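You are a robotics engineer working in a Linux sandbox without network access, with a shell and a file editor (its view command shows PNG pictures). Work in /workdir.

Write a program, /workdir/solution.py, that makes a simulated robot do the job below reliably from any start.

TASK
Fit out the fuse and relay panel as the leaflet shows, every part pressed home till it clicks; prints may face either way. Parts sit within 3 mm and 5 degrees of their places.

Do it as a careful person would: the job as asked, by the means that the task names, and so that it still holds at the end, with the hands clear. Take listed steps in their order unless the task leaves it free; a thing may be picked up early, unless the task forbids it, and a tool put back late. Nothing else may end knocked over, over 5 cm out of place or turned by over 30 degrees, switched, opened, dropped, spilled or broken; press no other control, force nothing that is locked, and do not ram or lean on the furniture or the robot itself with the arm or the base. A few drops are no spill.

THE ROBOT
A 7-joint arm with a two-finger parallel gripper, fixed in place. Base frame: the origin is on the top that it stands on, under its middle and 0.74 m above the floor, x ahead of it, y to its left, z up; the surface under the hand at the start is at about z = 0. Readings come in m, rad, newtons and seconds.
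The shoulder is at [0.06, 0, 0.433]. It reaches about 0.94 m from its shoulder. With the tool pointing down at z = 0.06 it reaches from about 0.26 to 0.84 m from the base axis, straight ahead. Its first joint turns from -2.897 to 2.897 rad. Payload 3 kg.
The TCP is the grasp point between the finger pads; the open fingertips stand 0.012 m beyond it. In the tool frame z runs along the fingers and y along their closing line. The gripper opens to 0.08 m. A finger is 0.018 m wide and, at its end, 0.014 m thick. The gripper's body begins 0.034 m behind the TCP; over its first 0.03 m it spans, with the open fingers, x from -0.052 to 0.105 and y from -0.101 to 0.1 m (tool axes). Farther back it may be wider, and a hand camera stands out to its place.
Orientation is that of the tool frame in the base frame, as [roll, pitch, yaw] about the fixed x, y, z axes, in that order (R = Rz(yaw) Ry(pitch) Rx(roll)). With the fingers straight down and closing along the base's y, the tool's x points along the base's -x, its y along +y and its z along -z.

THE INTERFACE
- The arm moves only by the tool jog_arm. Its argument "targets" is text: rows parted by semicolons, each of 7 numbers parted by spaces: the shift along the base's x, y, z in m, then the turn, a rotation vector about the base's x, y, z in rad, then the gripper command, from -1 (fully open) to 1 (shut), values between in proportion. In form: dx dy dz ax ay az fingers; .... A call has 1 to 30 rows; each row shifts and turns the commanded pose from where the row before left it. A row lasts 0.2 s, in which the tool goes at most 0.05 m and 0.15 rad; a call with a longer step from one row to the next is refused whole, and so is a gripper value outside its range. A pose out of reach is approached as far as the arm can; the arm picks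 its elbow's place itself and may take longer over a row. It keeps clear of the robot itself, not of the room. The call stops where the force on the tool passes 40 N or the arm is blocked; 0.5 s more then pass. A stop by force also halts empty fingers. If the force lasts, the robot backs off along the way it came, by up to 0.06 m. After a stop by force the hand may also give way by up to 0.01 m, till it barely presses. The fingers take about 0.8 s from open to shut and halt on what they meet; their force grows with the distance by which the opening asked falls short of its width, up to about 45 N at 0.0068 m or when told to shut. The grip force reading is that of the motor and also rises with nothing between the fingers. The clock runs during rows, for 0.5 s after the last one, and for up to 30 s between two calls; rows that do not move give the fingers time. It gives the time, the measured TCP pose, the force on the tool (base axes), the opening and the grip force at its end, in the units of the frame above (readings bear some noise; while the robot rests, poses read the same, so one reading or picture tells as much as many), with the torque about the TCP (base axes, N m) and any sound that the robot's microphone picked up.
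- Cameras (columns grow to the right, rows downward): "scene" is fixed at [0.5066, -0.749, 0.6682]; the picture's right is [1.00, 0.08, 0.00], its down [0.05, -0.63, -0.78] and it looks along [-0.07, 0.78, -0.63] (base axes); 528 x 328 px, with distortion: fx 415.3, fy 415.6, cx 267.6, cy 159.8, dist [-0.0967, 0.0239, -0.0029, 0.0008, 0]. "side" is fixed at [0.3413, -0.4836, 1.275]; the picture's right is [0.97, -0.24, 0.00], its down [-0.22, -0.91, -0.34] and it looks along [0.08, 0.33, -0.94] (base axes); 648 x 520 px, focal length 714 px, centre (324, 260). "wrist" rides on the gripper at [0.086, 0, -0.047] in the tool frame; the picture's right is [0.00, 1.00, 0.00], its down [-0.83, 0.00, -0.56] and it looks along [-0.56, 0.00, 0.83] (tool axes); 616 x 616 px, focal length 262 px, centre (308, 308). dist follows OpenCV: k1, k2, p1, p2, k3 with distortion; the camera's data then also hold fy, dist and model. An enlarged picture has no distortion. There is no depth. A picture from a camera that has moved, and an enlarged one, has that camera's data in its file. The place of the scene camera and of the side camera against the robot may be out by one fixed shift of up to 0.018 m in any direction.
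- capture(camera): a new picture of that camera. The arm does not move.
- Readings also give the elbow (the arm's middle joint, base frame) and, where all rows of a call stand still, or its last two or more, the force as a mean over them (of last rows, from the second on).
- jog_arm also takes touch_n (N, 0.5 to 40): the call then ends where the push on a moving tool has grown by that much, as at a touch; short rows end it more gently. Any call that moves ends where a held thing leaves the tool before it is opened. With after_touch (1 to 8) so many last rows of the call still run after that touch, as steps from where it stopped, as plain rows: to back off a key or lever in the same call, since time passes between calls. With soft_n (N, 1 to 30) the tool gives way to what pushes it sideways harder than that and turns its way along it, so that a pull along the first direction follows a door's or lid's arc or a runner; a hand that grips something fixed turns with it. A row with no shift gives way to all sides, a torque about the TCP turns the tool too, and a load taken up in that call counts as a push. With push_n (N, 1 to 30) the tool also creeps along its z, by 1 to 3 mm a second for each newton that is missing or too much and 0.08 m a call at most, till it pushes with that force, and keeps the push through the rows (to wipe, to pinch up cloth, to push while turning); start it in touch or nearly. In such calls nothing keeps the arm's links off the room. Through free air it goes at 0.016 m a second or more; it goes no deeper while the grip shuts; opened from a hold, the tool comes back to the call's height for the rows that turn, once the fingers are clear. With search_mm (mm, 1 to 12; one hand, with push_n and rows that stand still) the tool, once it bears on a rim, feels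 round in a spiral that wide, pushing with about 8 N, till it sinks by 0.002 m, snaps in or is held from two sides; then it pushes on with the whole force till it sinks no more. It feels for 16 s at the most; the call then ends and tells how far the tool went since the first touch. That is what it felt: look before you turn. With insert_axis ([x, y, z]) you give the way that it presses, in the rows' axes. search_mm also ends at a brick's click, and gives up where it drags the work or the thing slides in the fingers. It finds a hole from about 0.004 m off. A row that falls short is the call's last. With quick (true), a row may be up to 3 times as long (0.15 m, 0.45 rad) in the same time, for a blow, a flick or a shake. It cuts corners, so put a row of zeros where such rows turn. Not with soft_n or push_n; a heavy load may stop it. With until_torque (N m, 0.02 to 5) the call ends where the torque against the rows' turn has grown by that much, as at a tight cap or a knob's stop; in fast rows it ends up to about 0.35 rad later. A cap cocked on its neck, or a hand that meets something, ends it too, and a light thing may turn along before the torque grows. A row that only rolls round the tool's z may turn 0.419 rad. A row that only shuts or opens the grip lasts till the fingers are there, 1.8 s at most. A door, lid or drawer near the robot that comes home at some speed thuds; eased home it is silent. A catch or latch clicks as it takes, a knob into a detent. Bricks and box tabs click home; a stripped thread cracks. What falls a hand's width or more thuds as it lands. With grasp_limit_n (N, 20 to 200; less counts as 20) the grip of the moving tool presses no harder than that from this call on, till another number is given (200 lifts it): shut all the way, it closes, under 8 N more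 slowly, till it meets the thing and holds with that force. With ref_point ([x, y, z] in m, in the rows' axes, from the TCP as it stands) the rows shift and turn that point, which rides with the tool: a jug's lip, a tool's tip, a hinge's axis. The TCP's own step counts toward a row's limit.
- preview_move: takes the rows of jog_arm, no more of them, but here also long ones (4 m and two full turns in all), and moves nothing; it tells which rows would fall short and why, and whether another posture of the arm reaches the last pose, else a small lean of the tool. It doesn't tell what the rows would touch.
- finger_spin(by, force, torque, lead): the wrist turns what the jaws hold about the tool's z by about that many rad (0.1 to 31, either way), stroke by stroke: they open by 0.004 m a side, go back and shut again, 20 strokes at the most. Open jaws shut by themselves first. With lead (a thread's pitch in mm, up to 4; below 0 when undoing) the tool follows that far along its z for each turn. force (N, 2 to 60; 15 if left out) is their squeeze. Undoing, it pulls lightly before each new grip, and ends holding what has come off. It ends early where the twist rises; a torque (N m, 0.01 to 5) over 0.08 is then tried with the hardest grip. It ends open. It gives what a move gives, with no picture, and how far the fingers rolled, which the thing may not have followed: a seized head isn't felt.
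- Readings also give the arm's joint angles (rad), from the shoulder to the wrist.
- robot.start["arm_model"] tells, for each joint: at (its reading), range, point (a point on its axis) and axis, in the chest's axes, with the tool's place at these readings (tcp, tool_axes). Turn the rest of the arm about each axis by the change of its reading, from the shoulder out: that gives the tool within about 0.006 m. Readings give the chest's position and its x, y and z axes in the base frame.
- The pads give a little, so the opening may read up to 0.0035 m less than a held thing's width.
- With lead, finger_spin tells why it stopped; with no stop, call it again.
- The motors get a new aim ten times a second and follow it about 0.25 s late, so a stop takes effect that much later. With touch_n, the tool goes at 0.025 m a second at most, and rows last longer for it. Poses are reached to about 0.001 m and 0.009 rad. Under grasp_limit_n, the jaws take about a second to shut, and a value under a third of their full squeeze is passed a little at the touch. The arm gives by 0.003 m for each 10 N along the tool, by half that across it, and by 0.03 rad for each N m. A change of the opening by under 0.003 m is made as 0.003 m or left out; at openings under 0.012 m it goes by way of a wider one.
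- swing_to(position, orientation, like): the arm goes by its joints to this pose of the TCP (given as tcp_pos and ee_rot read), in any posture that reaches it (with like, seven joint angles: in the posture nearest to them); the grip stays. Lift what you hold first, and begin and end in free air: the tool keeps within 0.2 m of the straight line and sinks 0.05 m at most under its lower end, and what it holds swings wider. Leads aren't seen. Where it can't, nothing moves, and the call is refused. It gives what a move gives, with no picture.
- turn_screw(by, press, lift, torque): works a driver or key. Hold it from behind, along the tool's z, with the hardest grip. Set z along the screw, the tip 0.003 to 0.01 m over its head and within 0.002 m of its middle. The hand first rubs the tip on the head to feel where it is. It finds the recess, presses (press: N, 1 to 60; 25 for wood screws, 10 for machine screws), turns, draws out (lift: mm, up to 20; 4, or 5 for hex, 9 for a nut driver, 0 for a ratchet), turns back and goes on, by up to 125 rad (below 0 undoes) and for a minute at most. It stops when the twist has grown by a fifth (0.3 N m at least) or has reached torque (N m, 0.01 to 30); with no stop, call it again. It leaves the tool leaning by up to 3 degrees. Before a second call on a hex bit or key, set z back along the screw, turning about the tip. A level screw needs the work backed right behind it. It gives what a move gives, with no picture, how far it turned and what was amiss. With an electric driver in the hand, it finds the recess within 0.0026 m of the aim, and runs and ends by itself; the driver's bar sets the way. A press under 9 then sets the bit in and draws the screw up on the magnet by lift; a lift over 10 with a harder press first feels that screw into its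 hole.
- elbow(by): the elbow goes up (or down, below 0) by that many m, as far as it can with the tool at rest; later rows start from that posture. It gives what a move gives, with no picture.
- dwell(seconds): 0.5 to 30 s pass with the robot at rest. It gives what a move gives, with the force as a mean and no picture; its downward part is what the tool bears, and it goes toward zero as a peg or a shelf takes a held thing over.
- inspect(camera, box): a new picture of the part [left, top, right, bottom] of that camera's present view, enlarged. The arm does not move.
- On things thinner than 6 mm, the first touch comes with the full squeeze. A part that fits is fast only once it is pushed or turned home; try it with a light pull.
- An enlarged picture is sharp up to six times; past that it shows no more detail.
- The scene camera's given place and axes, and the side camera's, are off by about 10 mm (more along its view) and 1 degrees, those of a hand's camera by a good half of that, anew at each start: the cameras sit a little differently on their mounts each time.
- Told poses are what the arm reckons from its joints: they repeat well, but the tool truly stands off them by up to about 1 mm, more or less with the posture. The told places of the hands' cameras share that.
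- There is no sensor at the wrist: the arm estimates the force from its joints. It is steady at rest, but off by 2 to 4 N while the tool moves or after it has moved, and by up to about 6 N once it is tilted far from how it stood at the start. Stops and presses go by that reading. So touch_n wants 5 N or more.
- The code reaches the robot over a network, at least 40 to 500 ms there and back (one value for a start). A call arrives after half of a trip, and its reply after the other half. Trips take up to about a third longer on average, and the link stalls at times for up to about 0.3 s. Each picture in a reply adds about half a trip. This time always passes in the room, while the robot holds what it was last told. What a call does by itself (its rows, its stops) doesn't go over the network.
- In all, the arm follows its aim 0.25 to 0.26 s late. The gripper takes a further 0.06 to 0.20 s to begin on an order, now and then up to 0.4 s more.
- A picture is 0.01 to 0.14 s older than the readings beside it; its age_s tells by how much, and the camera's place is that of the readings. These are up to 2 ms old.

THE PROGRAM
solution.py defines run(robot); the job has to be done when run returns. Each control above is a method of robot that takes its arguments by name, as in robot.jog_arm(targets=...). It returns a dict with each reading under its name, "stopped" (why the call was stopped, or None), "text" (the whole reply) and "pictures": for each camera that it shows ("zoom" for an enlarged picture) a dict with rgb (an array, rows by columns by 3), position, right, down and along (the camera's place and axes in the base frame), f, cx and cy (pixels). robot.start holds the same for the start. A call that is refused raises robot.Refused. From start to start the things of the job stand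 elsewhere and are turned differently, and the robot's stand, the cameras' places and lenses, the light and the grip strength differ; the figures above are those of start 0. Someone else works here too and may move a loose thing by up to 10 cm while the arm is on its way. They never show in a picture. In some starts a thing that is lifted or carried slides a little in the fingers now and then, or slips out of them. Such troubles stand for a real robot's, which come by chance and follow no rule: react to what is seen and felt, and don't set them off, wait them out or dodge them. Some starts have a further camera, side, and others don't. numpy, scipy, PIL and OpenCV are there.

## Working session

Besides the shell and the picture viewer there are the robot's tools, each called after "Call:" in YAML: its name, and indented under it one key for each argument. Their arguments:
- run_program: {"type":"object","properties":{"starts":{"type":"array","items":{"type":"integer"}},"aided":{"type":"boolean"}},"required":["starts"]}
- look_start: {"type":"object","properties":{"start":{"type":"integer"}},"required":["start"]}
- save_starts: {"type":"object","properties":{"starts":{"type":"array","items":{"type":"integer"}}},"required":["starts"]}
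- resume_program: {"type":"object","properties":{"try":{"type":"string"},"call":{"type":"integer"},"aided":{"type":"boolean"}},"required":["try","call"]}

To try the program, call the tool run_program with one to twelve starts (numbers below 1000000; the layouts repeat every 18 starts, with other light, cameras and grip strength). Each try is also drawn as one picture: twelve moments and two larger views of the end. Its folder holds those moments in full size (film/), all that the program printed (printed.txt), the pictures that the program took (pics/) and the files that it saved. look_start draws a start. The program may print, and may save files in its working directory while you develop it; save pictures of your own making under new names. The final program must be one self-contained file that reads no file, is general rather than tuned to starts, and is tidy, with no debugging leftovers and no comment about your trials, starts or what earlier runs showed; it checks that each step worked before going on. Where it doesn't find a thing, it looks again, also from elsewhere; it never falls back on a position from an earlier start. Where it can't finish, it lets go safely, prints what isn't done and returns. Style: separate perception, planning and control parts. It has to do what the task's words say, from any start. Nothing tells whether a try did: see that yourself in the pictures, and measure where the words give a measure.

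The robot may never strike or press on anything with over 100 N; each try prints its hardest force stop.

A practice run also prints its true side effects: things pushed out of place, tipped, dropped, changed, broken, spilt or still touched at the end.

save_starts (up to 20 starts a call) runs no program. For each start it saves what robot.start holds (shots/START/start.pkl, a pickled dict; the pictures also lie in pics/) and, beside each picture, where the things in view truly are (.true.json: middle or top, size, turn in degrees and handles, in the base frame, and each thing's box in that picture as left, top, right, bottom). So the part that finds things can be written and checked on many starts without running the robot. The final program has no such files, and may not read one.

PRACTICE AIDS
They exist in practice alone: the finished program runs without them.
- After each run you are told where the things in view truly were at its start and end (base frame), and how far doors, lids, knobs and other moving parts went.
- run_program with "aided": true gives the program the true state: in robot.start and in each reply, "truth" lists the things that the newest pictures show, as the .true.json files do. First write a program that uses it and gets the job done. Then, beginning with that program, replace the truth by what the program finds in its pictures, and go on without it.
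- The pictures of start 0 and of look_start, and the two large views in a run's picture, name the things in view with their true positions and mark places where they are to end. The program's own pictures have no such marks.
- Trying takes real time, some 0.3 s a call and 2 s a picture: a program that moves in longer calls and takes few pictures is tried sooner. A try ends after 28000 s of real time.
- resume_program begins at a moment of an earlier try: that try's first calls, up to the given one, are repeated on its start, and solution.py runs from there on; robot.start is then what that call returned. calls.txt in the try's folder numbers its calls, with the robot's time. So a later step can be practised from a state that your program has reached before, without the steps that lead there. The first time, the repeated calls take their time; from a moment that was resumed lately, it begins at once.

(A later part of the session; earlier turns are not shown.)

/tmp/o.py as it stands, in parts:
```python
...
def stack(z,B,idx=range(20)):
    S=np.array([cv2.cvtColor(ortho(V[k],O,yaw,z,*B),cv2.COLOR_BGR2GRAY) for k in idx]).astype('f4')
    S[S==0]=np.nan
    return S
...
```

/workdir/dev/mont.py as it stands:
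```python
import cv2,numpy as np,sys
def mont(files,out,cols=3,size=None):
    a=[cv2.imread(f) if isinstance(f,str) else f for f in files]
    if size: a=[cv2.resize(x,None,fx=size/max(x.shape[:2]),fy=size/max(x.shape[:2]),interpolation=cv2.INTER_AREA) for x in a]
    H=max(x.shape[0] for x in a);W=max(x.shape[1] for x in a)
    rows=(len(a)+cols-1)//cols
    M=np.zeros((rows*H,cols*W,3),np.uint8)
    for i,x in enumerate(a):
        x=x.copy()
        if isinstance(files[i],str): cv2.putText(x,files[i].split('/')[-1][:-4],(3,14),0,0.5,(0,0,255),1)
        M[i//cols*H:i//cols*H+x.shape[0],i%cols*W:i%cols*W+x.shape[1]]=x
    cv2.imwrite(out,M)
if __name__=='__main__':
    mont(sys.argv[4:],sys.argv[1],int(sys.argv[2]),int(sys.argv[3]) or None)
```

Call:
resume_program:
  try: "010_start0"
  call: 50

```text
start 0: the program ran to its end; ended at 120 s after 24 calls; force stops 0; side effects: none; picture: runs/011_start0/film.png
truly, at the start (base frame, m): five amp fuse middle [0.329, 0.08, 0.01], turned -148.0 degrees; ten amp fuse middle [0.342, -0.192, 0.002], turned -68.0 degrees; twenty amp fuse middle [0.421, -0.141, 0.002], turned -166.0 degrees; fifteen amp fuse middle [0.556, -0.157, 0.01], turned 66.0 degrees; seven and a half amp fuse middle [0.325, -0.041, 0.002], turned 162.0 degrees; thirty amp fuse middle [0.346, 0.025, 0.01], turned 56.0 degrees; starter relay middle [0.469, -0.155, 0.01], turned 57.0 degrees; lamp relay middle [0.694, -0.126, 0.01], turned -146.0 degrees; flasher unit middle [0.574, 0.013, 0.013], turned 63.0 degrees; ignition unit middle [0.719, -0.157, 0.015], turned 36.0 degrees; diode block middle [0.779, -0.089, 0.007], turned -49.0 degrees; test port bung middle [0.554, -0.268, 0.009], turned 1.0 degrees; fuse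 cover middle [0.406, 0.129, 0.018], turned 121.0 degrees; leaflet middle [0.654, 0.191, 0.133], turned -52.0 degrees; fuse parts board middle [0.354, 0.116, 0.009], turned -56.0 degrees; freeze spray can middle [0.396, 0.537, 0.103], turned -37.0 degrees
truly, at the end (base frame, m): five amp fuse middle [0.329, 0.08, 0.01], turned -148.0 degrees; ten amp fuse middle [0.462, -0.027, 0.039], turned 135.0 degrees; twenty amp fuse middle [0.388, -0.141, 0.002], turned 158.0 degrees; fifteen amp fuse middle [0.556, -0.157, 0.01], turned 66.0 degrees; seven and a half amp fuse middle [0.325, -0.041, 0.002], turned 162.0 degrees; thirty amp fuse middle [0.346, 0.025, 0.01], turned 56.0 degrees; starter relay middle [0.423, -0.186, 0.01], turned -1.0 degrees; lamp relay middle [0.694, -0.126, 0.01], turned -146.0 degrees; flasher unit middle [0.574, 0.013, 0.013], turned 63.0 degrees; ignition unit middle [0.719, -0.157, 0.015], turned 36.0 degrees; diode block middle [0.779, -0.089, 0.007], turned -49.0 degrees; test port bung middle [0.554, -0.268, 0.009], turned 1.0 degrees; fuse cover middle [0.406, 0.129, 0.018], turned 121.0 degrees; fuse parts board middle [0.354, 0.116, 0.009], turned -56.0 degrees; leaflet middle [0.654, 0.191, 0.133], turned -52.0 degrees; relay parts board middle [0.671, -0.238, 0.01], turned -42.0 degrees
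```

```bash
cd /workdir; cut -c1-260 runs/011_start0/log.txt; ls runs/011_start0/pics | tail -4
```

```text
rel 87.2 [0.4514, -0.0171, 0.2088] [-3.141, 0.614, 2.355] F [0.8, -3.3, 1.0] T [0.26, 0.17, 0.02] w 0.0 33.9 []
swing 94.2 [0.4617, -0.0267, 0.2] [3.14, 0.005, -0.785] F [0.1, -1.8, -1.6] T [0.22, 0.02, 0.01] w 0.0 34.3 []
   q [-1.625, 0.749, 1.377, 2.609, -1.194, 0.801, -1.614]
rel 96.3 [0.4624, -0.0263, 0.0895] [3.138, 0.005, -0.785] F [1.4, -0.9, 0.0] T [0.21, 0.11, 0.01] w 0.0 34.0 []
rel 98.3 [0.4615, -0.0268, 0.0677] [3.14, 0.005, -0.787] F [0.7, -2.4, 1.7] T [0.32, 0.12, 0.14] w 0.0 34.3 []
press 5 99.5 [0.4615, -0.0265, 0.0666] [3.14, 0.005, -0.787] F [-0.3, -3.0, 1.0] T [0.37, 0.03, 0.07] w 0.0 34.4 []
press 4 100.7 [0.4615, -0.0268, 0.0658] [3.14, 0.005, -0.787] F [0.4, -2.6, 2.6] T [0.33, 0.07, 0.16] w 0.0 34.2 []
press 3 101.8 [0.4616, -0.0269, 0.0658] [3.14, 0.005, -0.787] F [0.1, -2.8, 5.3] T [0.32, 0.06, 0.17] w 0.0 34.4 []
press 2 102.9 [0.4617, -0.0269, 0.0657] [3.14, 0.005, -0.787] F [-0.6, -3.1, 8.2] T [0.33, 0.06, 0.18] w 0.0 34.0 []
press 1 104.0 [0.4619, -0.0269, 0.0656] [3.14, 0.005, -0.787] F [-1.0, -3.3, 10.8] T [0.3, 0.07, 0.18] w 0.0 34.1 []
press 0 105.2 [0.462, -0.0268, 0.0651] [3.138, 0.005, -0.787] F [-1.3, -3.2, 12.6] T [0.23, 0.11, 0.14] w 0.0 34.3 []
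press -1 106.4 [0.4621, -0.0268, 0.0649] [3.138, 0.005, -0.787] F [-1.8, -3.5, 13.8] T [0.25, 0.11, 0.13] w 0.0 34.2 []
press -2 107.5 [0.462, -0.0265, 0.0623] [-3.14, -0.002, -0.785] F [-3.3, -5.1, 7.5] T [0.45, -0.09, 0.16] w 0.0 34.0 ['heard: snap']
press -3 108.7 [0.4619, -0.0265, 0.0619] [-3.14, -0.002, -0.785] F [-3.7, -5.7, 9.1] T [0.45, -0.08, 0.19] w 0.0 34.4 []
press -4 109.8 [0.4619, -0.0267, 0.0612] [-3.14, -0.002, -0.785] F [-4.3, -6.2, 12.2] T [0.45, -0.09, 0.18] w 0.0 35.2 []
press -5 110.9 [0.4619, -0.0268, 0.061] [-3.138, -0.002, -0.785] F [-5.4, -6.7, 15.2] T [0.48, -0.09, 0.21] w 0.0 34.5 []
press -6 112.0 [0.4619, -0.0269, 0.0609] [-3.138, -0.002, -0.785] F [-5.3, -6.4, 15.6] T [0.46, -0.08, 0.16] w 0.0 34.4 []
press -7 113.1 [0.4619, -0.0269, 0.0608] [-3.138, -0.002, -0.785] F [-6.0, -7.0, 18.4] T [0.45, -0.08, 0.18] w 0.0 34.3 []
press -8 114.2 [0.4619, -0.0269, 0.0607] [-3.138, -0.002, -0.785] F [-6.7, -7.2, 21.5] T [0.47, -0.08, 0.18] w 0.0 33.9 []
press -9 115.3 [0.4619, -0.027, 0.0607] [-3.138, -0.004, -0.785] F [-6.9, -6.7, 24.6] T [0.5, -0.07, 0.17] w 0.0 33.7 []
press -10 116.4 [0.4619, -0.0271, 0.0606] [-3.138, -0.002, -0.785] F [-7.6, -7.0, 27.5] T [0.49, -0.04, 0.18] w 0.0 33.9 []
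press -11 117.5 [0.4619, -0.0272, 0.0605] [-3.136, -0.003, -0.785] F [-8.4, -7.5, 30.7] T [0.49, -0.05, 0.15] w 0.0 34.3 []
rel 118.9 [0.4619, -0.0264, 0.0808] [-3.138, -0.002, -0.785] F [-0.2, -3.6, -0.7] T [0.32, 0.0, 0.04] w 0.0 34.3 []
072_zoom.json
072_zoom.png
096_zoom.json
096_zoom.png
```

```bash
cd /workdir; which gcc cc g++ clang tcc; ls shots/0 shots/0/pics; python3 dev/mont.py /tmp/m.png 6 330 $(for i in $(seq 0 17); do ls shots/$i/pics/*side.png; done); python3 - <<'E'
import json,glob
d=json.load(open(glob.glob('/workdir/shots/0/pics/*side.true.json')[0]))
print(json.dumps(d)[:1500])
E
```

```text
shots/0:
pics
start.pkl

shots/0/pics:
000_scene.json
000_scene.png
000_scene.true.json
000_side.json
000_side.png
000_side.true.json
000_wrist.json
000_wrist.png
000_wrist.true.json
{"time_s": 0.0, "things": [{"name": "five amp fuse", "centre": [0.329, 0.08, 0.01], "size": [0.005, 0.019, 0.019], "yaw": -148.0, "tilt": 87, "foot_top_z": [0.007, 0.014], "box": [233, 214, 245, 227]}, {"name": "ten amp fuse", "centre": [0.342, -0.192, 0.002], "size": [0.005, 0.019, 0.019], "yaw": -68.0, "tilt": 87, "foot_top_z": [-0.001, 0.006], "box": [268, 350, 281, 363]}, {"name": "twenty amp fuse", "centre": [0.421, -0.141, 0.002], "size": [0.005, 0.019, 0.019], "yaw": -166.0, "tilt": 87, "foot_top_z": [-0.001, 0.006], "box": [305, 313, 319, 326]}, {"name": "fifteen amp fuse", "centre": [0.556, -0.157, 0.01], "size": [0.005, 0.019, 0.019], "yaw": 66.0, "tilt": 87, "foot_top_z": [0.007, 0.014], "box": [379, 305, 391, 317]}, {"name": "seven and a half amp fuse", "centre": [0.325, -0.041, 0.002], "size": [0.005, 0.019, 0.019], "yaw": 162.0, "tilt": 87, "foot_top_z": [-0.001, 0.006], "box": [244, 276, 255, 287]}, {"name": "thirty amp fuse", "centre": [0.346, 0.025, 0.01], "size": [0.005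, 0.019, 0.019], "yaw": 56.0, "tilt": 87, "foot_top_z": [0.007, 0.014], "box": [247, 240, 258, 252]}, {"name": "starter relay", "centre": [0.469, -0.155, 0.01], "size": [0.024, 0.02, 0.037], "yaw": 57.0, "tilt": 90, "foot_top_z": [0.0, 0.02], "box": [329, 312, 351, 331]}, {"name": "lamp relay", "centre": [0.694, -0.126, 0.01], "size": [0.024, 0.02, 0.037], "yaw": -146.0, "tilt": 91, "foot_top_z": [0.0, 0.021], "box": [440, 266, 461, 287]}, {"name": "flasher unit", "centre": [0.574, 0.013, 0.01which: no gcc in (/usr/local/sbin:/usr/local/bin:/usr/sbin:/usr/bin:/sbin:/bin)
which: no cc in (/usr/local/sbin:/usr/local/bin:/usr/sbin:/usr/bin:/sbin:/bin)
which: no g++ in (/usr/local/sbin:/usr/local/bin:/usr/sbin:/usr/bin:/sbin:/bin)
which: no clang in (/usr/local/sbin:/usr/local/bin:/usr/sbin:/usr/bin:/sbin:/bin)
which: no tcc in (/usr/local/sbin:/usr/local/bin:/usr/sbin:/usr/bin:/sbin:/bin)
```

View /tmp/m.png

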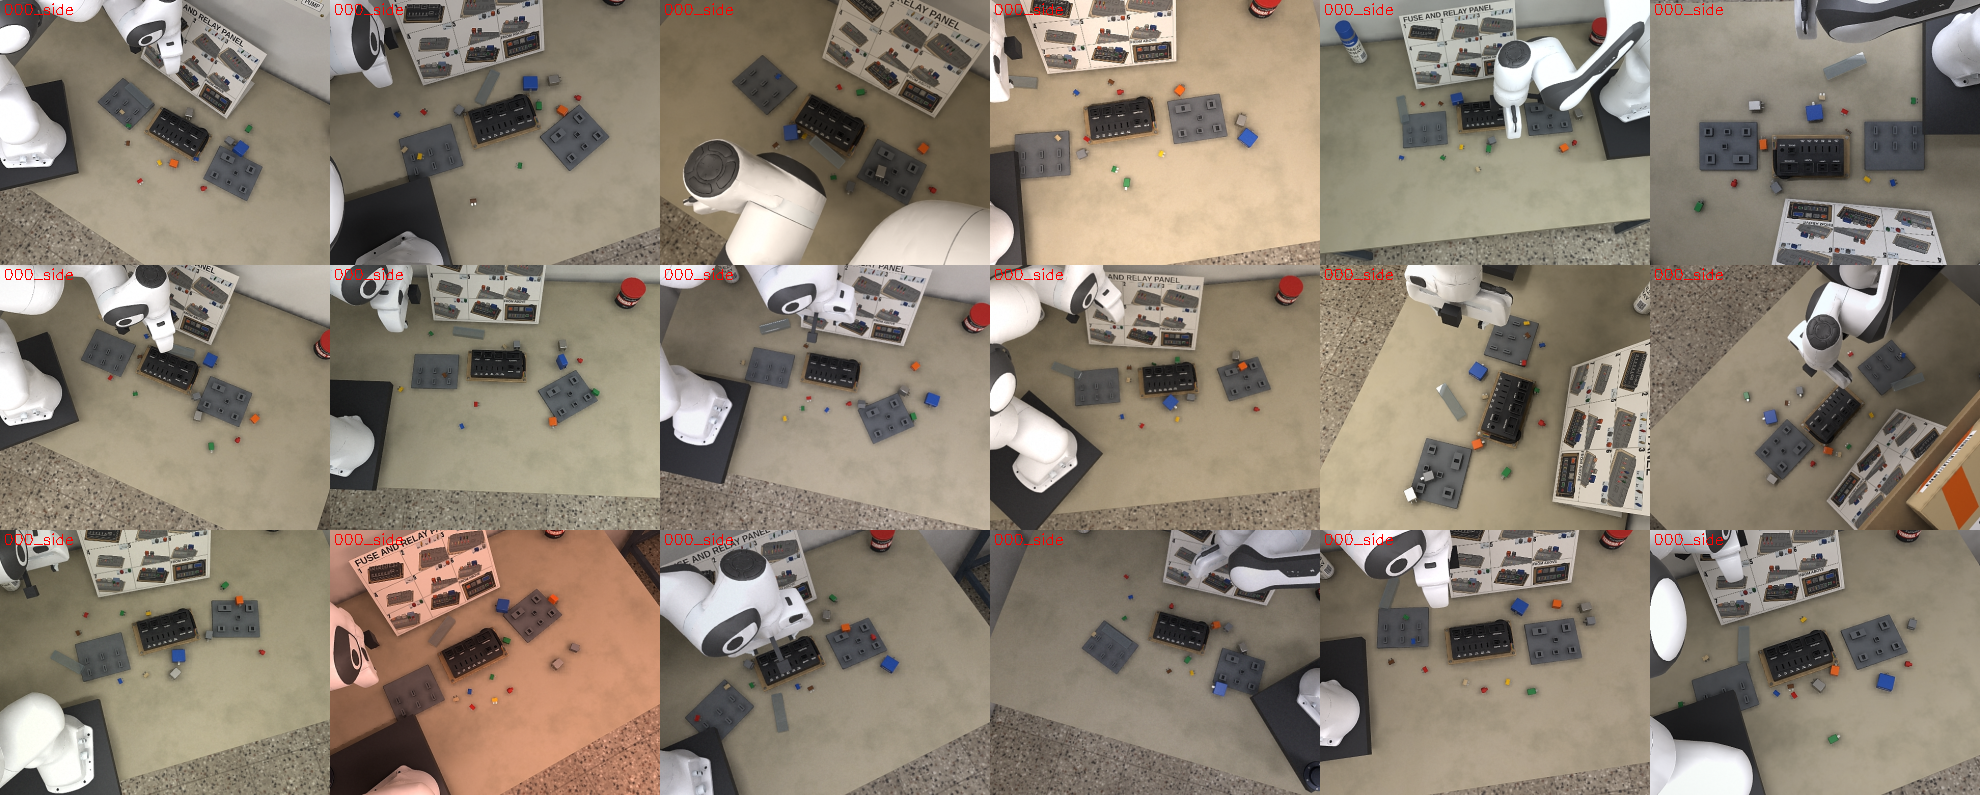

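```bash
cd /workdir; python3 - <<'E'
import pickle,json,glob,numpy as np
s=pickle.load(open('shots/0/start.pkl','rb'))
print({k:v for k,v in s.items() if k not in('pictures','text','truth')})
far=[]
for i in range(18):
    th={}
    for f in glob.glob(f'shots/{i}/pics/*.true.json'):
        for t in json.load(open(f))['things']: th[t['name']]=t
    for n,t in th.items():
        if n in('leaflet',) or 'can' in n or 'board' in n or max(t['size'])>0.13: continue
        c=np.array(t['centre']); d=np.linalg.norm(c-[0.06,0,0.4333]); r=np.hypot(c[0]-.06,c[1])
        if d>0.875 or r<0.22: print(i,n,c,round(d,3),round(r,3),t['yaw'],t.get('tilt'))
    print(i,len(th),[n for n in th if not any(k in n for k in('fuse','relay','unit','diode','bung','leaflet'))],end=' | ')
E
```

```text
{'stopped': None, 't': 0.0, 'tcp_pos': [0.5098, 0.1393, 0.2627], 'ee_rot': [3.141, 0.0, -3.142], 'ft_force': [0.0, 0.0, 0.0], 'ft_torque': [0.0, 0.0, 0.0], 'grip_width': 0.08, 'finger_force': 0.1, 'joint angles': [0.291, 0.059, 0.007, 2.494, 0.0, 0.586, 0.3], 'elbow': [0.157, 0.03, 0.744], 'chest position': [-0.0, -0.0, 0.4333], 'chest axes': [[1.0, 0.0, 0.0], [0.0, 1.0, 0.0], [0.0, 0.0, 1.0]], 'arm_model': {'at': [0.29217, 0.05986, 0.00768, 2.49477, -0.00087, 0.58661, 0.30055], 'range': [[-2.86234, 2.86234], [-1.72788, 1.72788], [-2.86234, 2.86234], [0.10472, 3.03687], [-2.86234, 2.86234], [-0.57596, 3.12414], [-3.64774, 2.07694]], 'point': [[0.06, 0.0, 0.0], [0.06, 0.0, 0.0], [0.0781, 0.0055, 0.3155], [0.1568, 0.0298, 0.3105], [0.4256, 0.113, 0.0365], [0.4256, 0.113, 0.0365], [0.5096, 0.1391, -0.0705]], 'axis': [[0.0, 0.0, 1.0], [-0.288, 0.9576, 0.0], [0.0574, 0.0173, 0.9982], [-0.2954, 0.9554, 0.0005], [0.529, 0.1639, -0.8327], [-0.2961, 0.9552, 0.0], [0.0003, 0.0001, -1.0]], 'slides': [False, False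, False, False, False, False, False], 'tcp': [0.5097, 0.1391, -0.1705], 'tool_axes': [[-1.0, 0.0001, -0.0003], [0.0001, 1.0, 0.0001], [0.0003, 0.0001, -1.0]]}}
0 16 ['freeze spray can'] | 1 seven and a half amp fuse [0.242 0.116 0.002] 0.482 0.216 -99.0 87
1 16 ['freeze spray can'] | 2 13 [] | 3 flasher unit [0.825 0.224 0.013] 0.901 0.797 -121.0 90
3 ignition unit [0.837 0.167 0.011] 0.9 0.795 -48.0 90
3 15 [] | 4 fifteen amp fuse [0.883 0.108 0.002] 0.935 0.83 67.0 87
4 flasher unit [0.193 0.007 0.013] 0.441 0.133 -77.0 90
4 test port bung [0.231 0.119 0.009] 0.473 0.208 50.0 90
4 fuse cover [ 0.87  -0.088  0.016] 0.915 0.815 -80.0 6
4 14 [] | 5 thirty amp fuse [0.152 0.121 0.002] 0.457 0.152 180.0 87
5 diode block [0.776 0.423 0.007] 0.935 0.832 153.0 90
5 13 [] | 6 16 [] | 7 flasher unit [0.75  0.419 0.013] 0.91 0.807 97.0 90
7 diode block [0.858 0.237 0.013] 0.933 0.832 66.0 102
7 test port bung [0.814 0.364 0.009] 0.939 0.837 -122.0 90
7 16 ['freeze spray can'] | 8 five amp fuse [ 0.248 -0.046  0.002] 0.473 0.194 94.0 87
8 starter relay [ 0.371 -0.718  0.01 ] 0.89 0.782 -127.0 90
8 ignition unit [ 0.244 -0.794  0.011] 0.918 0.815 80.0 90
8 16 [] | 9 16 ['freeze spray can'] | 10 lamp relay [0.82  0.181 0.018] 0.885 0.781 -142.0 90
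10 flasher unit [0.882 0.161 0.021] 0.934 0.838 -36.0 90
10 diode block [0.74  0.384 0.007] 0.89 0.781 -111.0 90
10 14 [] | 11 flasher unit [0.818 0.274 0.013] 0.909 0.806 119.0 90
11 15 [] | 12 16 ['freeze spray can'] | 13 starter relay [0.758 0.376 0.014] 0.897 0.793 -159.0 90
13 16 ['freeze spray can'] | 14 ten amp fuse [ 0.221 -0.071  0.01 ] 0.458 0.176 -123.0 87
14 16 [] | 15 five amp fuse [0.632 0.588 0.01 ] 0.923 0.82 -161.0 87
15 ten amp fuse [0.789 0.365 0.002] 0.922 0.815 -70.0 87
15 15 [] | 16 seven and a half amp fuse [0.203 0.155 0.002] 0.48 0.211 110.0 87
16 starter relay [0.781 0.273 0.01 ] 0.88 0.771 -107.0 90
16 lamp relay [0.872 0.199 0.01 ] 0.937 0.836 87.0 90
16 flasher unit [0.864 0.247 0.013] 0.94 0.841 6.0 90
16 15 [] | 17 15 [] | 
```

```bash
mkdir -p /workdir/dev/src; cd /workdir; cat > dev/kin0.py <<'E'
import numpy as np
from scipy.spatial.transform import Rotation
def skew(v): return np.array([[0,-v[2],v[1]],[v[2],0,-v[0]],[-v[1],v[0],0]])
class Arm:
    def __init__(s,start):
        m=start['arm_model']; chest=np.array(start['chest position']); ax=np.array(start['chest axes'])
        s.at=np.array(m['at']); s.lo,s.hi=np.array(m['range']).T
        s.point=chest+np.array(m['point'])@ax; s.axis=np.array(m['axis'])@ax; s.axis/=np.linalg.norm(s.axis,axis=1)[:,None]
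        s.tcp=chest+np.array(m['tcp'])@ax; s.tool=Rotation.from_matrix((np.array(m['tool_axes'])@ax).T).as_matrix()
        s.K=np.array([skew(a) for a in s.axis]); s.K2=s.K@s.K
    def links(s,q):
        q=np.atleast_2d(q); d=q-s.at
        own=np.eye(3)+np.sin(d)[...,None,None]*s.K+(1-np.cos(d))[...,None,None]*s.K2
        shift=s.point-np.einsum('njab,jb->nja',own,s.point)
        R=np.empty_like(own); t=np.empty_like(shift); R[:,0]=own[:,0]; t[:,0]=shift[:,0]
        for j in range(1,7):
            R[:,j]=R[:,j-1]@own[:,j]; t[:,j]=t[:,j-1]+np.einsum('nab,nb->na',R[:,j-1],shift[:,j])
        return R,t
    def fk(s,q):
        R,t=s.links(q); return R[:,6]@s.tcp+t[:,6],R[:,6]@s.tool
E
python3 - <<'E'
import sys; sys.path.insert(0,'dev')
import pickle,glob,numpy as np
from kin0 import *
s=pickle.load(open('shots/0/start.pkl','rb')); a=Arm(s)
for f in sorted(glob.glob('runs/005_start0/*.pkl')):
    r=pickle.load(open(f,'rb'))
    if 'reply' not in r: continue
    r=r['reply']; p,R=a.fk(r['joint angles']); R0=Rotation.from_euler('xyz',r['ee_rot']).as_matrix()
    print(f[-12:],np.round((p[0]-r['tcp_pos'])*1000,1),np.round(Rotation.from_matrix(R[0]@R0.T).as_rotvec()*1000,1),r['joint angles'])
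for i in range(18):
    s=pickle.load(open(f'shots/{i}/start.pkl','rb')); print(i,s['tcp_pos'],s['ee_rot'],s['joint angles'],s['chest position'],np.round(s['pictures']['scene']['position'],2), np.round(s['pictures']['wrist']['f']))
E
```

```text
0/bung_0.pkl [-0.1  0.  -0.1] [-0.2 -0.5  0.8] [-0.438, 0.925, -0.159, 1.618, 0.344, 0.908, 0.241]
0/bung_1.pkl [-0.4  0.2 -0.1] [ 0.1 -0.2  0.3] [-1.04, 0.789, 0.45, 2.128, -0.543, 0.178, -0.552]
0/bung_2.pkl [-0.4  0.6  0.1] [1.5 0.3 1.3] [-0.08, 0.733, -0.387, 2.114, 0.005, 0.328, 1.539]
/diode_1.pkl [0.4 0.5 0.9] [-0.3 -0.9 -0.7] [0.182, 0.995, -0.36, 1.447, 0.222, 0.681, 1.042]
/diode_2.pkl [0.3 0.5 0.6] [ 1.5 -0.5  0.6] [-0.297, 1.005, 0.232, 1.377, -0.218, 0.716, -0.541]
t0/f15_0.pkl [ 0.3 -0.4  0.5] [-1.1 -0.8 -0.8] [-0.813, 0.805, 0.398, 1.894, -0.185, 0.754, 0.709]
t0/f15_1.pkl [-0.   0.3  0.1] [-0.1  1.1  0.4] [-0.958, 0.695, 0.468, 2.283, -0.909, 0.105, -0.066]
t0/f15_2.pkl [0.1 0.6 0.2] [ 0.3  0.1 -0. ] [0.225, 0.635, -0.457, 2.257, 0.04, 0.356, 1.723]
t0/f20_0.pkl [0.5 0.5 0.7] [-1.  -1.9  0. ] [-0.454, 0.616, -0.017, 2.32, 0.379, 0.49, 0.216]
t0/f20_1.pkl [ 0.4 -0.7  0.8] [-2.5 -1.   0.7] [-0.717, 0.572, 0.188, 2.684, -0.374, -0.286, -0.552]
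t0/f20_2.pkl [ 0.3 -0.6  0.6] [-2.3 -1.7 -0.6] [0.515, 0.675, -0.569, 2.576, 0.979, 0.122, 0.977]
fboard_0.pkl [ 0.4 -0.2  0.3] [-1.9 -0.3  0.4] [0.695, 0.321, -0.229, 2.667, 0.077, 0.368, -0.267]
fboard_1.pkl [ 0.9 -0.2  0.6] [-0.3 -0.8 -0.8] [0.073, 0.298, -0.005, 2.902, -0.876, -0.206, -0.284]
fboard_2.pkl [-0.  -0.3  0. ] [-1.2  0.6 -1.7] [-1.283, 0.871, 1.171, 2.819, -1.923, 0.749, 1.433]
lasher_0.pkl [-0.1 -1.3  0.2] [ 1.2 -0.4 -4.5] [0.164, 0.614, -0.065, 2.03, -0.12, 0.686, -0.452]
lasher_1.pkl [0.4 0.3 0.4] [ 0.  -1.6  2.6] [-0.483, 0.527, 0.431, 2.349, -0.182, 0.267, -1.159]
lasher_2.pkl [-0.1  0.8  0.2] [1.6 0.6 0.9] [0.283, 0.49, -0.164, 2.372, 0.627, 0.143, -0.648]
t0/ign_0.pkl [0.1 0.2 0.6] [ 0.4 -1.3  0.6] [-0.18, 1.192, -0.113, 0.944, 0.136, 1.279, 0.056]
t0/ign_1.pkl [-0.5 -0.6  0.2] [-1.5  1.5  0.7] [0.3, 0.897, -0.55, 1.742, 0.504, 0.572, 0.75]
t0/ign_2.pkl [ 0.1 -0.6  0.3] [-0.  -0.2  2. ] [-0.443, 0.833, 0.244, 1.689, -0.229, 0.59, -0.62]
0/panel0.pkl [-0.1  0.7  0.1] [ 1.3 -1.  -0.7] [-0.182, 0.426, -0.038, 2.243, 0.236, 0.712, 0.354]
0/panel1.pkl [-0.1  0.5  0.4] [0.3 1.2 1.5] [-0.255, 0.41, 0.241, 2.293, -0.473, 0.691, -0.433]
0/panel2.pkl [-0.1 -0.1  0.3] [ 0.9  0.3 -1.7] [0.757, 0.356, -0.653, 2.686, 0.548, 0.016, 0.374]
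0/panel3.pkl [-0.4 -0.3 -0.1] [ 0.4  0.2 -0.1] [-0.351, 0.26, 0.234, 2.751, 0.19, -0.117, -0.346]
0/panel4.pkl [-0.1  0.2 -0.2] [ 0.8  0.6 -0.7] [-1.079, 0.367, 0.766, 2.667, -0.175, 0.106, -0.991]
0/panel5.pkl [ 0.2 -0.2  0.3] [-0.6 -0.2 -0.6] [-1.695, -1.377, 1.785, 2.41, 1.457, 1.176, 0.918]
0/panel6.pkl [ 0.2 -0.4  0.3] [ 0.2 -1.  -1.4] [-1.377, 0.665, 1.093, 2.466, -0.984, 0.637, -1.33]
0/panel7.pkl [-0.4  0.1  0.4] [ 0.8  0.4 -0.7] [-1.452, 0.749, 1.18, 2.498, -1.23, 0.735, -1.653]
rboard_0.pkl [-0.1 -0.  -0.1] [ 0.5  0.9 -1.3] [-0.6, 1.183, 0.394, 1.044, -0.396, 1.255, 0.138]
rboard_1.pkl [ 0.1 -0.2  0.1] [-0.9  1.1  0.5] [-0.016, 0.812, -0.354, 1.815, 0.251, 0.463, 0.752]
rboard_2.pkl [-0.5  0.5 -0.7] [ 0.1  1.9 -1.6] [-0.642, 0.826, 0.297, 1.742, -0.279, 0.567, -0.731]
tarter_0.pkl [-0.1 -0.4  0.4] [-0.1 -0.9 -1.4] [-0.297, 0.672, -0.154, 2.155, 0.464, 0.623, 0.197]
tarter_1.pkl [0.4 1.  0.2] [ 0.1 -1.1  3.5] [-0.766, 0.585, 0.293, 2.564, -0.25, -0.161, -0.635]
tarter_2.pkl [ 0.5 -0.6  0.7] [-0.3 -1.7 -3.5] [0.485, 0.691, -0.625, 2.471, 0.716, 0.215, 1.171]
0 [0.5098, 0.1393, 0.2627] [3.141, 0.0, -3.142] [0.291, 0.059, 0.007, 2.494, 0.0, 0.586, 0.3] [-0.0, -0.0, 0.4333] [ 0.51 -0.75  0.67] 262.0
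1 [0.1429, 0.508, 0.254] [3.141, 0.0, -3.142] [1.426, 0.185, -0.017, 2.346, 0.005, 0.611, 1.405] [-0.0, 0.0001, 0.4331] [ 0.83 -0.1   0.72] 262.0
2 [0.3411, 0.3615, 0.3275] [-3.14, 0.0, -3.138] [0.857, -0.115, 0.054, 2.496, 0.005, 0.761, 0.902] [0.0001, -0.0001, 0.4331] [0.66 0.79 0.68] 262.0
3 [0.2458, 0.3605, 0.3578] [3.14, 0.0, 3.142] [1.066, -0.33, 0.03, 2.628, 0.014, 0.841, 1.086] [-0.0001, -0.0, 0.433] [ 1.18 -0.13  0.64] 262.0
4 [0.4989, 0.13, 0.3527] [-3.141, 0.0, -3.142] [0.237, -0.161, 0.051, 2.473, 0.01, 0.829, 0.281] [-0.0001, 0.0, 0.4329] [1.   0.29 0.88] 262.0
5 [0.437, -0.0631, 0.3531] [-3.141, 0.0, 3.141] [-0.162, -0.396, -0.003, 2.702, -0.002, 0.836, -0.164] [-0.0001, 0.0, 0.433] [ 1.05 -0.27  0.7 ] 262.0
6 [0.4847, -0.0025, 0.3167] [-3.142, 0.0, -3.14] [0.003, -0.187, -0.009, 2.611, -0.002, 0.717, -0.005] [-0.0001, 0.0, 0.4329] [ 0.45 -0.81  0.68] 262.0
7 [0.2453, 0.3516, 0.3127] [-3.142, 0.0, -3.141] [1.059, -0.26, 0.028, 2.7, 0.01, 0.7, 1.077] [-0.0002, -0.0, 0.433] [ 1.11 -0.01  0.75] 262.0
8 [0.345, -0.349, 0.2871] [-3.14, 0.0, -3.138] [-0.881, -0.049, -0.005, 2.552, -0.002, 0.639, -0.888] [-0.0, -0.0001, 0.4332] [-0.21 -1.06  0.62] 262.0
9 [0.4676, 0.131, 0.328] [-3.14, 0.002, -3.141] [0.159, -0.204, 0.155, 2.592, 0.042, 0.75, 0.281] [0.0, -0.0002, 0.4331] [ 0.41 -0.73  0.82] 262.0
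10 [0.5029, 0.1848, 0.3523] [-3.141, -0.002, 3.14] [0.351, -0.096, 0.044, 2.402, 0.005, 0.838, 0.393] [0.0, 0.0002, 0.433] [ 0.19 -0.28  0.66] 262.0
11 [0.4561, 0.1659, 0.3488] [-3.142, 0.0, 3.14] [0.368, -0.239, 0.03, 2.566, 0.009, 0.815, 0.391] [0.0, 0.0001, 0.4332] [ 0.96 -0.08  0.82] 262.0
12 [0.488, -0.0893, 0.3067] [-3.14, 0.002, -3.14] [0.449, -0.164, -0.667, 2.578, -0.159, 0.696, -0.091] [-0.0001, 0.0001, 0.433] [-0.15 -0.99  0.6 ] 262.0
13 [0.1291, 0.3785, 0.2662] [3.142, 0.0, 3.141] [1.374, -0.173, 0.019, 2.768, 0.005, 0.546, 1.386] [-0.0001, -0.0, 0.4329] [ 0.89 -0.03  0.9 ] 262.0
14 [0.2107, -0.3702, 0.317] [-3.141, 0.0, -3.141] [-1.183, -0.264, -0.002, 2.69, -0.002, 0.716, -1.183] [0.0, 0.0001, 0.4332] [-0.11 -1.01  0.71] 262.0
15 [0.5316, 0.164, 0.3111] [-3.142, 0.0, 3.142] [0.33, 0.03, 0.005, 2.374, 0.0, 0.74, 0.335] [-0.0, 0.0001, 0.4331] [0.69 0.9  0.82] 262.0
16 [0.4175, 0.2477, 0.3492] [-3.141, 0.0, 3.142] [0.574, -0.223, 0.033, 2.55, 0.01, 0.815, 0.599] [0.0, -0.0001, 0.4328] [ 1.06 -0.29  0.75] 262.0
17 [0.2512, 0.4742, 0.2918] [-3.141, 0.0, 3.142] [1.154, 0.098, 0.035, 2.344, -0.005, 0.7, 1.192] [0.0, 0.0, 0.4332] [ 1.07 -0.08  0.6 ] 262.0
```

```bash
cd /workdir; cat > /tmp/ov.py <<'E'
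import sys; sys.path.insert(0,'dev')
import pickle,glob,numpy as np,cv2
from kin0 import *
def proj(c,P):
    d=np.asarray(P)-c['position']; z=d@c['along']
    x,y=d@c['right']/z,d@c['down']/z
    if 'dist' in c:
        k1,k2,p1,p2,k3=c['dist']; r2=x*x+y*y; g=1+k1*r2+k2*r2*r2+k3*r2**3
        x,y=x*g+2*p1*x*y+p2*(r2+2*x*x),y*g+p1*(r2+2*y*y)+2*p2*x*y
    return np.stack([c['f']*x+c['cx'],c.get('fy',c['f'])*y+c['cy']],-1),z
out=[]
for i,cam in[(4,'side'),(14,'side'),(11,'side'),(0,'scene'),(6,'scene'),(16,'scene')]:
    s=pickle.load(open(f'shots/{i}/start.pkl','rb')); a=Arm(s); c=s['pictures'][cam]
    S,U,E,W,F=a.point[[1,2,3,5,6]]; ax=a.axis
    W7=F-ax[6]*((F-W)@ax[6])
    sp=[(S+ax[1]*k,.07) for k in(-.06,.06)]+[(S+(U-S)*k,.065) for k in(.35,.6,.85)]+[(E+ax[3]*k,.065) for k in(-.05,.05)]
    sp+=[(W-ax[4]*k,.06) for k in(.30,.23)]+[(W-ax[4]*.17+ax[5]*.045,.05),(W-ax[4]*.12+ax[5]*.08,.04),(W-ax[4]*.06+ax[5]*.085,.045),(W+ax[5]*.07,.06),(W,.06),(W7-ax[6]*.035,.06),(W7+ax[6]*.02,.058),(W7+ax[6]*.075,.055)]
    k=3 if cam=='scene' else 2
    im=cv2.resize(c['rgb'][...,::-1],None,fx=k,fy=k,interpolation=cv2.INTER_CUBIC)
    for P,r in sp:
        uv,z=proj(c,P)
        if z>0.05 and abs(uv).max()<3000: cv2.circle(im,tuple(int(x) for x in uv*k),int(c['f']*r/z*k),(0,0,255),2)
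    cv2.imwrite(f'/tmp/o{len(out)}.png',im); out.append(1)
E
python3 /tmp/ov.py; python3 dev/mont.py /tmp/m.png 3 620 /tmp/o[0-5].png
```

```text
(no output)
```

View /tmp/m.png

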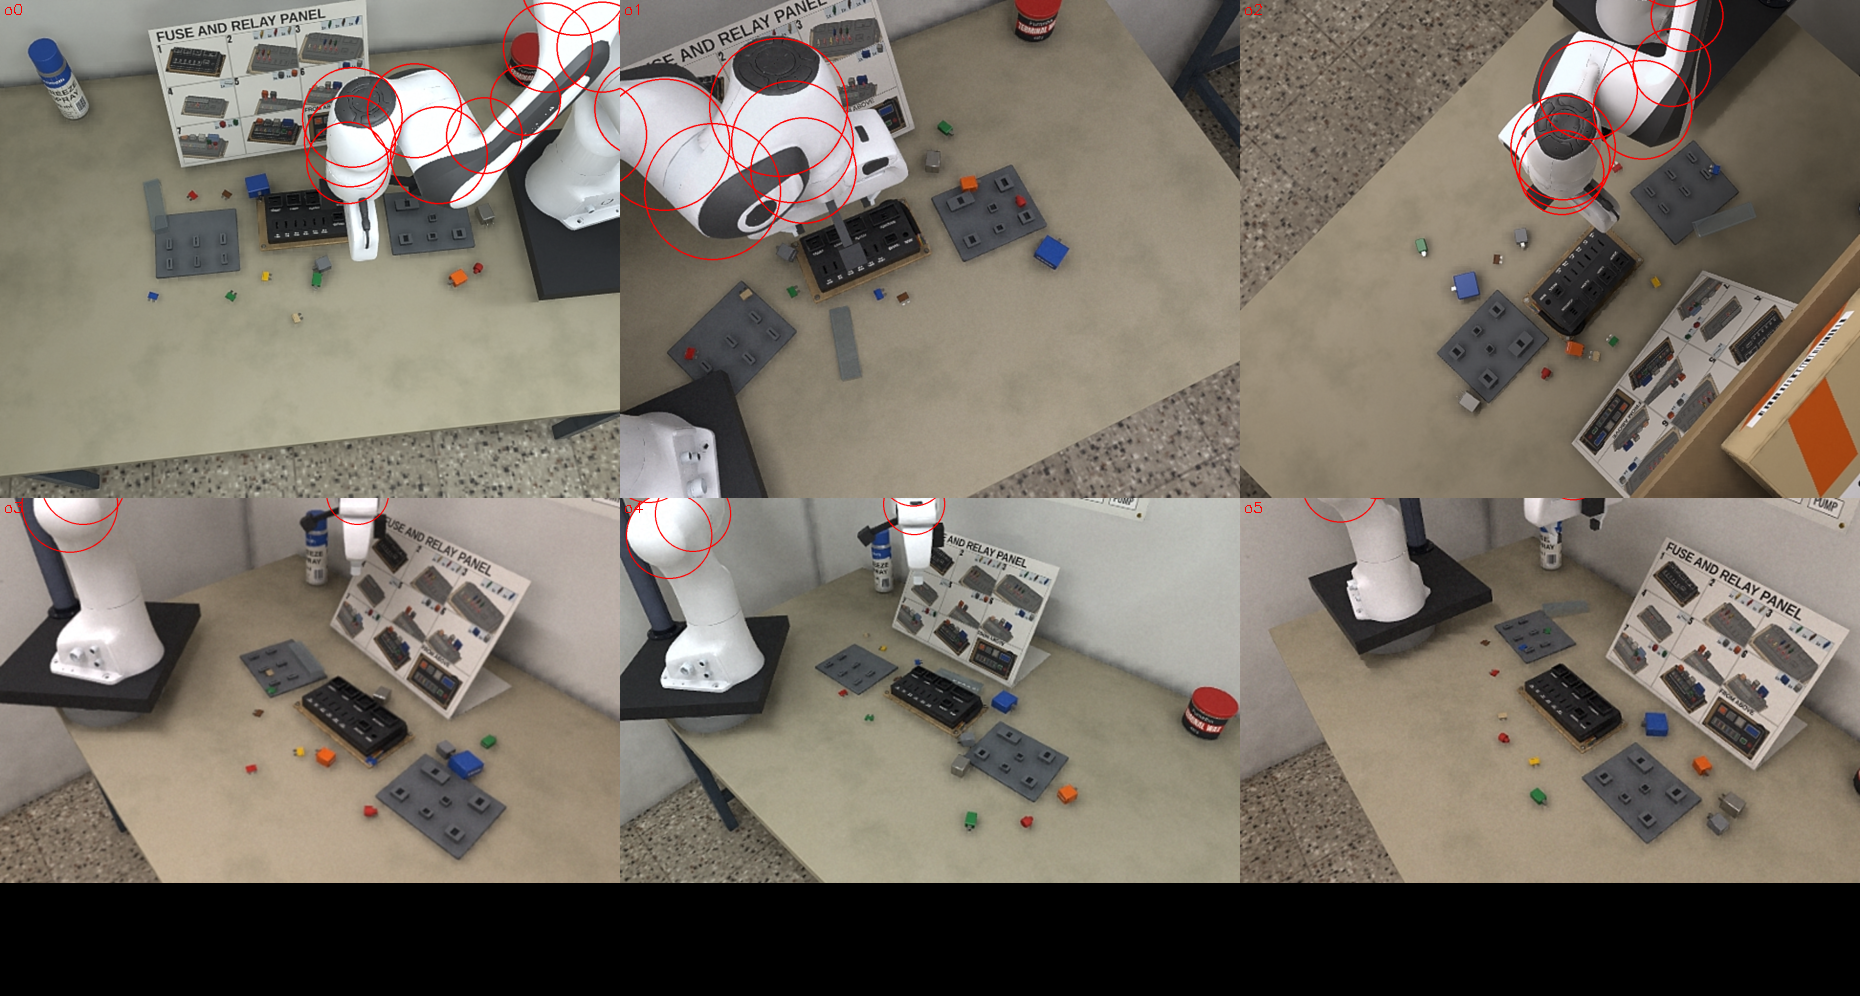

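```bash
cd /workdir; cat > /tmp/ov.py <<'E'
import sys; sys.path.insert(0,'dev')
import pickle,glob,numpy as np,cv2,itertools
def proj(c,P):
    d=np.asarray(P)-c['position']; z=d@c['along']
    x,y=d@c['right']/z,d@c['down']/z
    if 'dist' in c:
        k1,k2,p1,p2,k3=c['dist']; r2=x*x+y*y; g=1+k1*r2+k2*r2*r2+k3*r2**3
        x,y=x*g+2*p1*x*y+p2*(r2+2*x*x),y*g+p1*(r2+2*y*y)+2*p2*x*y
    return np.stack([c['f']*x+c['cx'],c.get('fy',c['f'])*y+c['cy']],-1),z
out=[]
for i,cam in[(0,'side'),(5,'side'),(9,'side'),(0,'scene'),(5,'scene'),(11,'scene'),(4,'scene'),(14,'scene'),(16,'scene')]:
    s=pickle.load(open(f'shots/{i}/start.pkl','rb')); c=s['pictures'][cam]
    k=2
    im=cv2.resize(c['rgb'][...,::-1],None,fx=k,fy=k,interpolation=cv2.INTER_CUBIC)
    C=np.array(list(itertools.product([-.18,.18],[-.18,.18],[.07,.1])))
    for a,b in itertools.combinations(C,2):
        if (a!=b).sum()==1:
            uv,z=proj(c,np.linspace(a,b,12))
            cv2.polylines(im,[(uv*k).astype(np.int32)],False,(0,0,255),1)
    cv2.imwrite(f'/tmp/o{len(out)}.png',im); out.append(1)
E
python3 /tmp/ov.py; python3 dev/mont.py /tmp/m.png 3 620 /tmp/o[0-8].png
```

```text
(no output)
```

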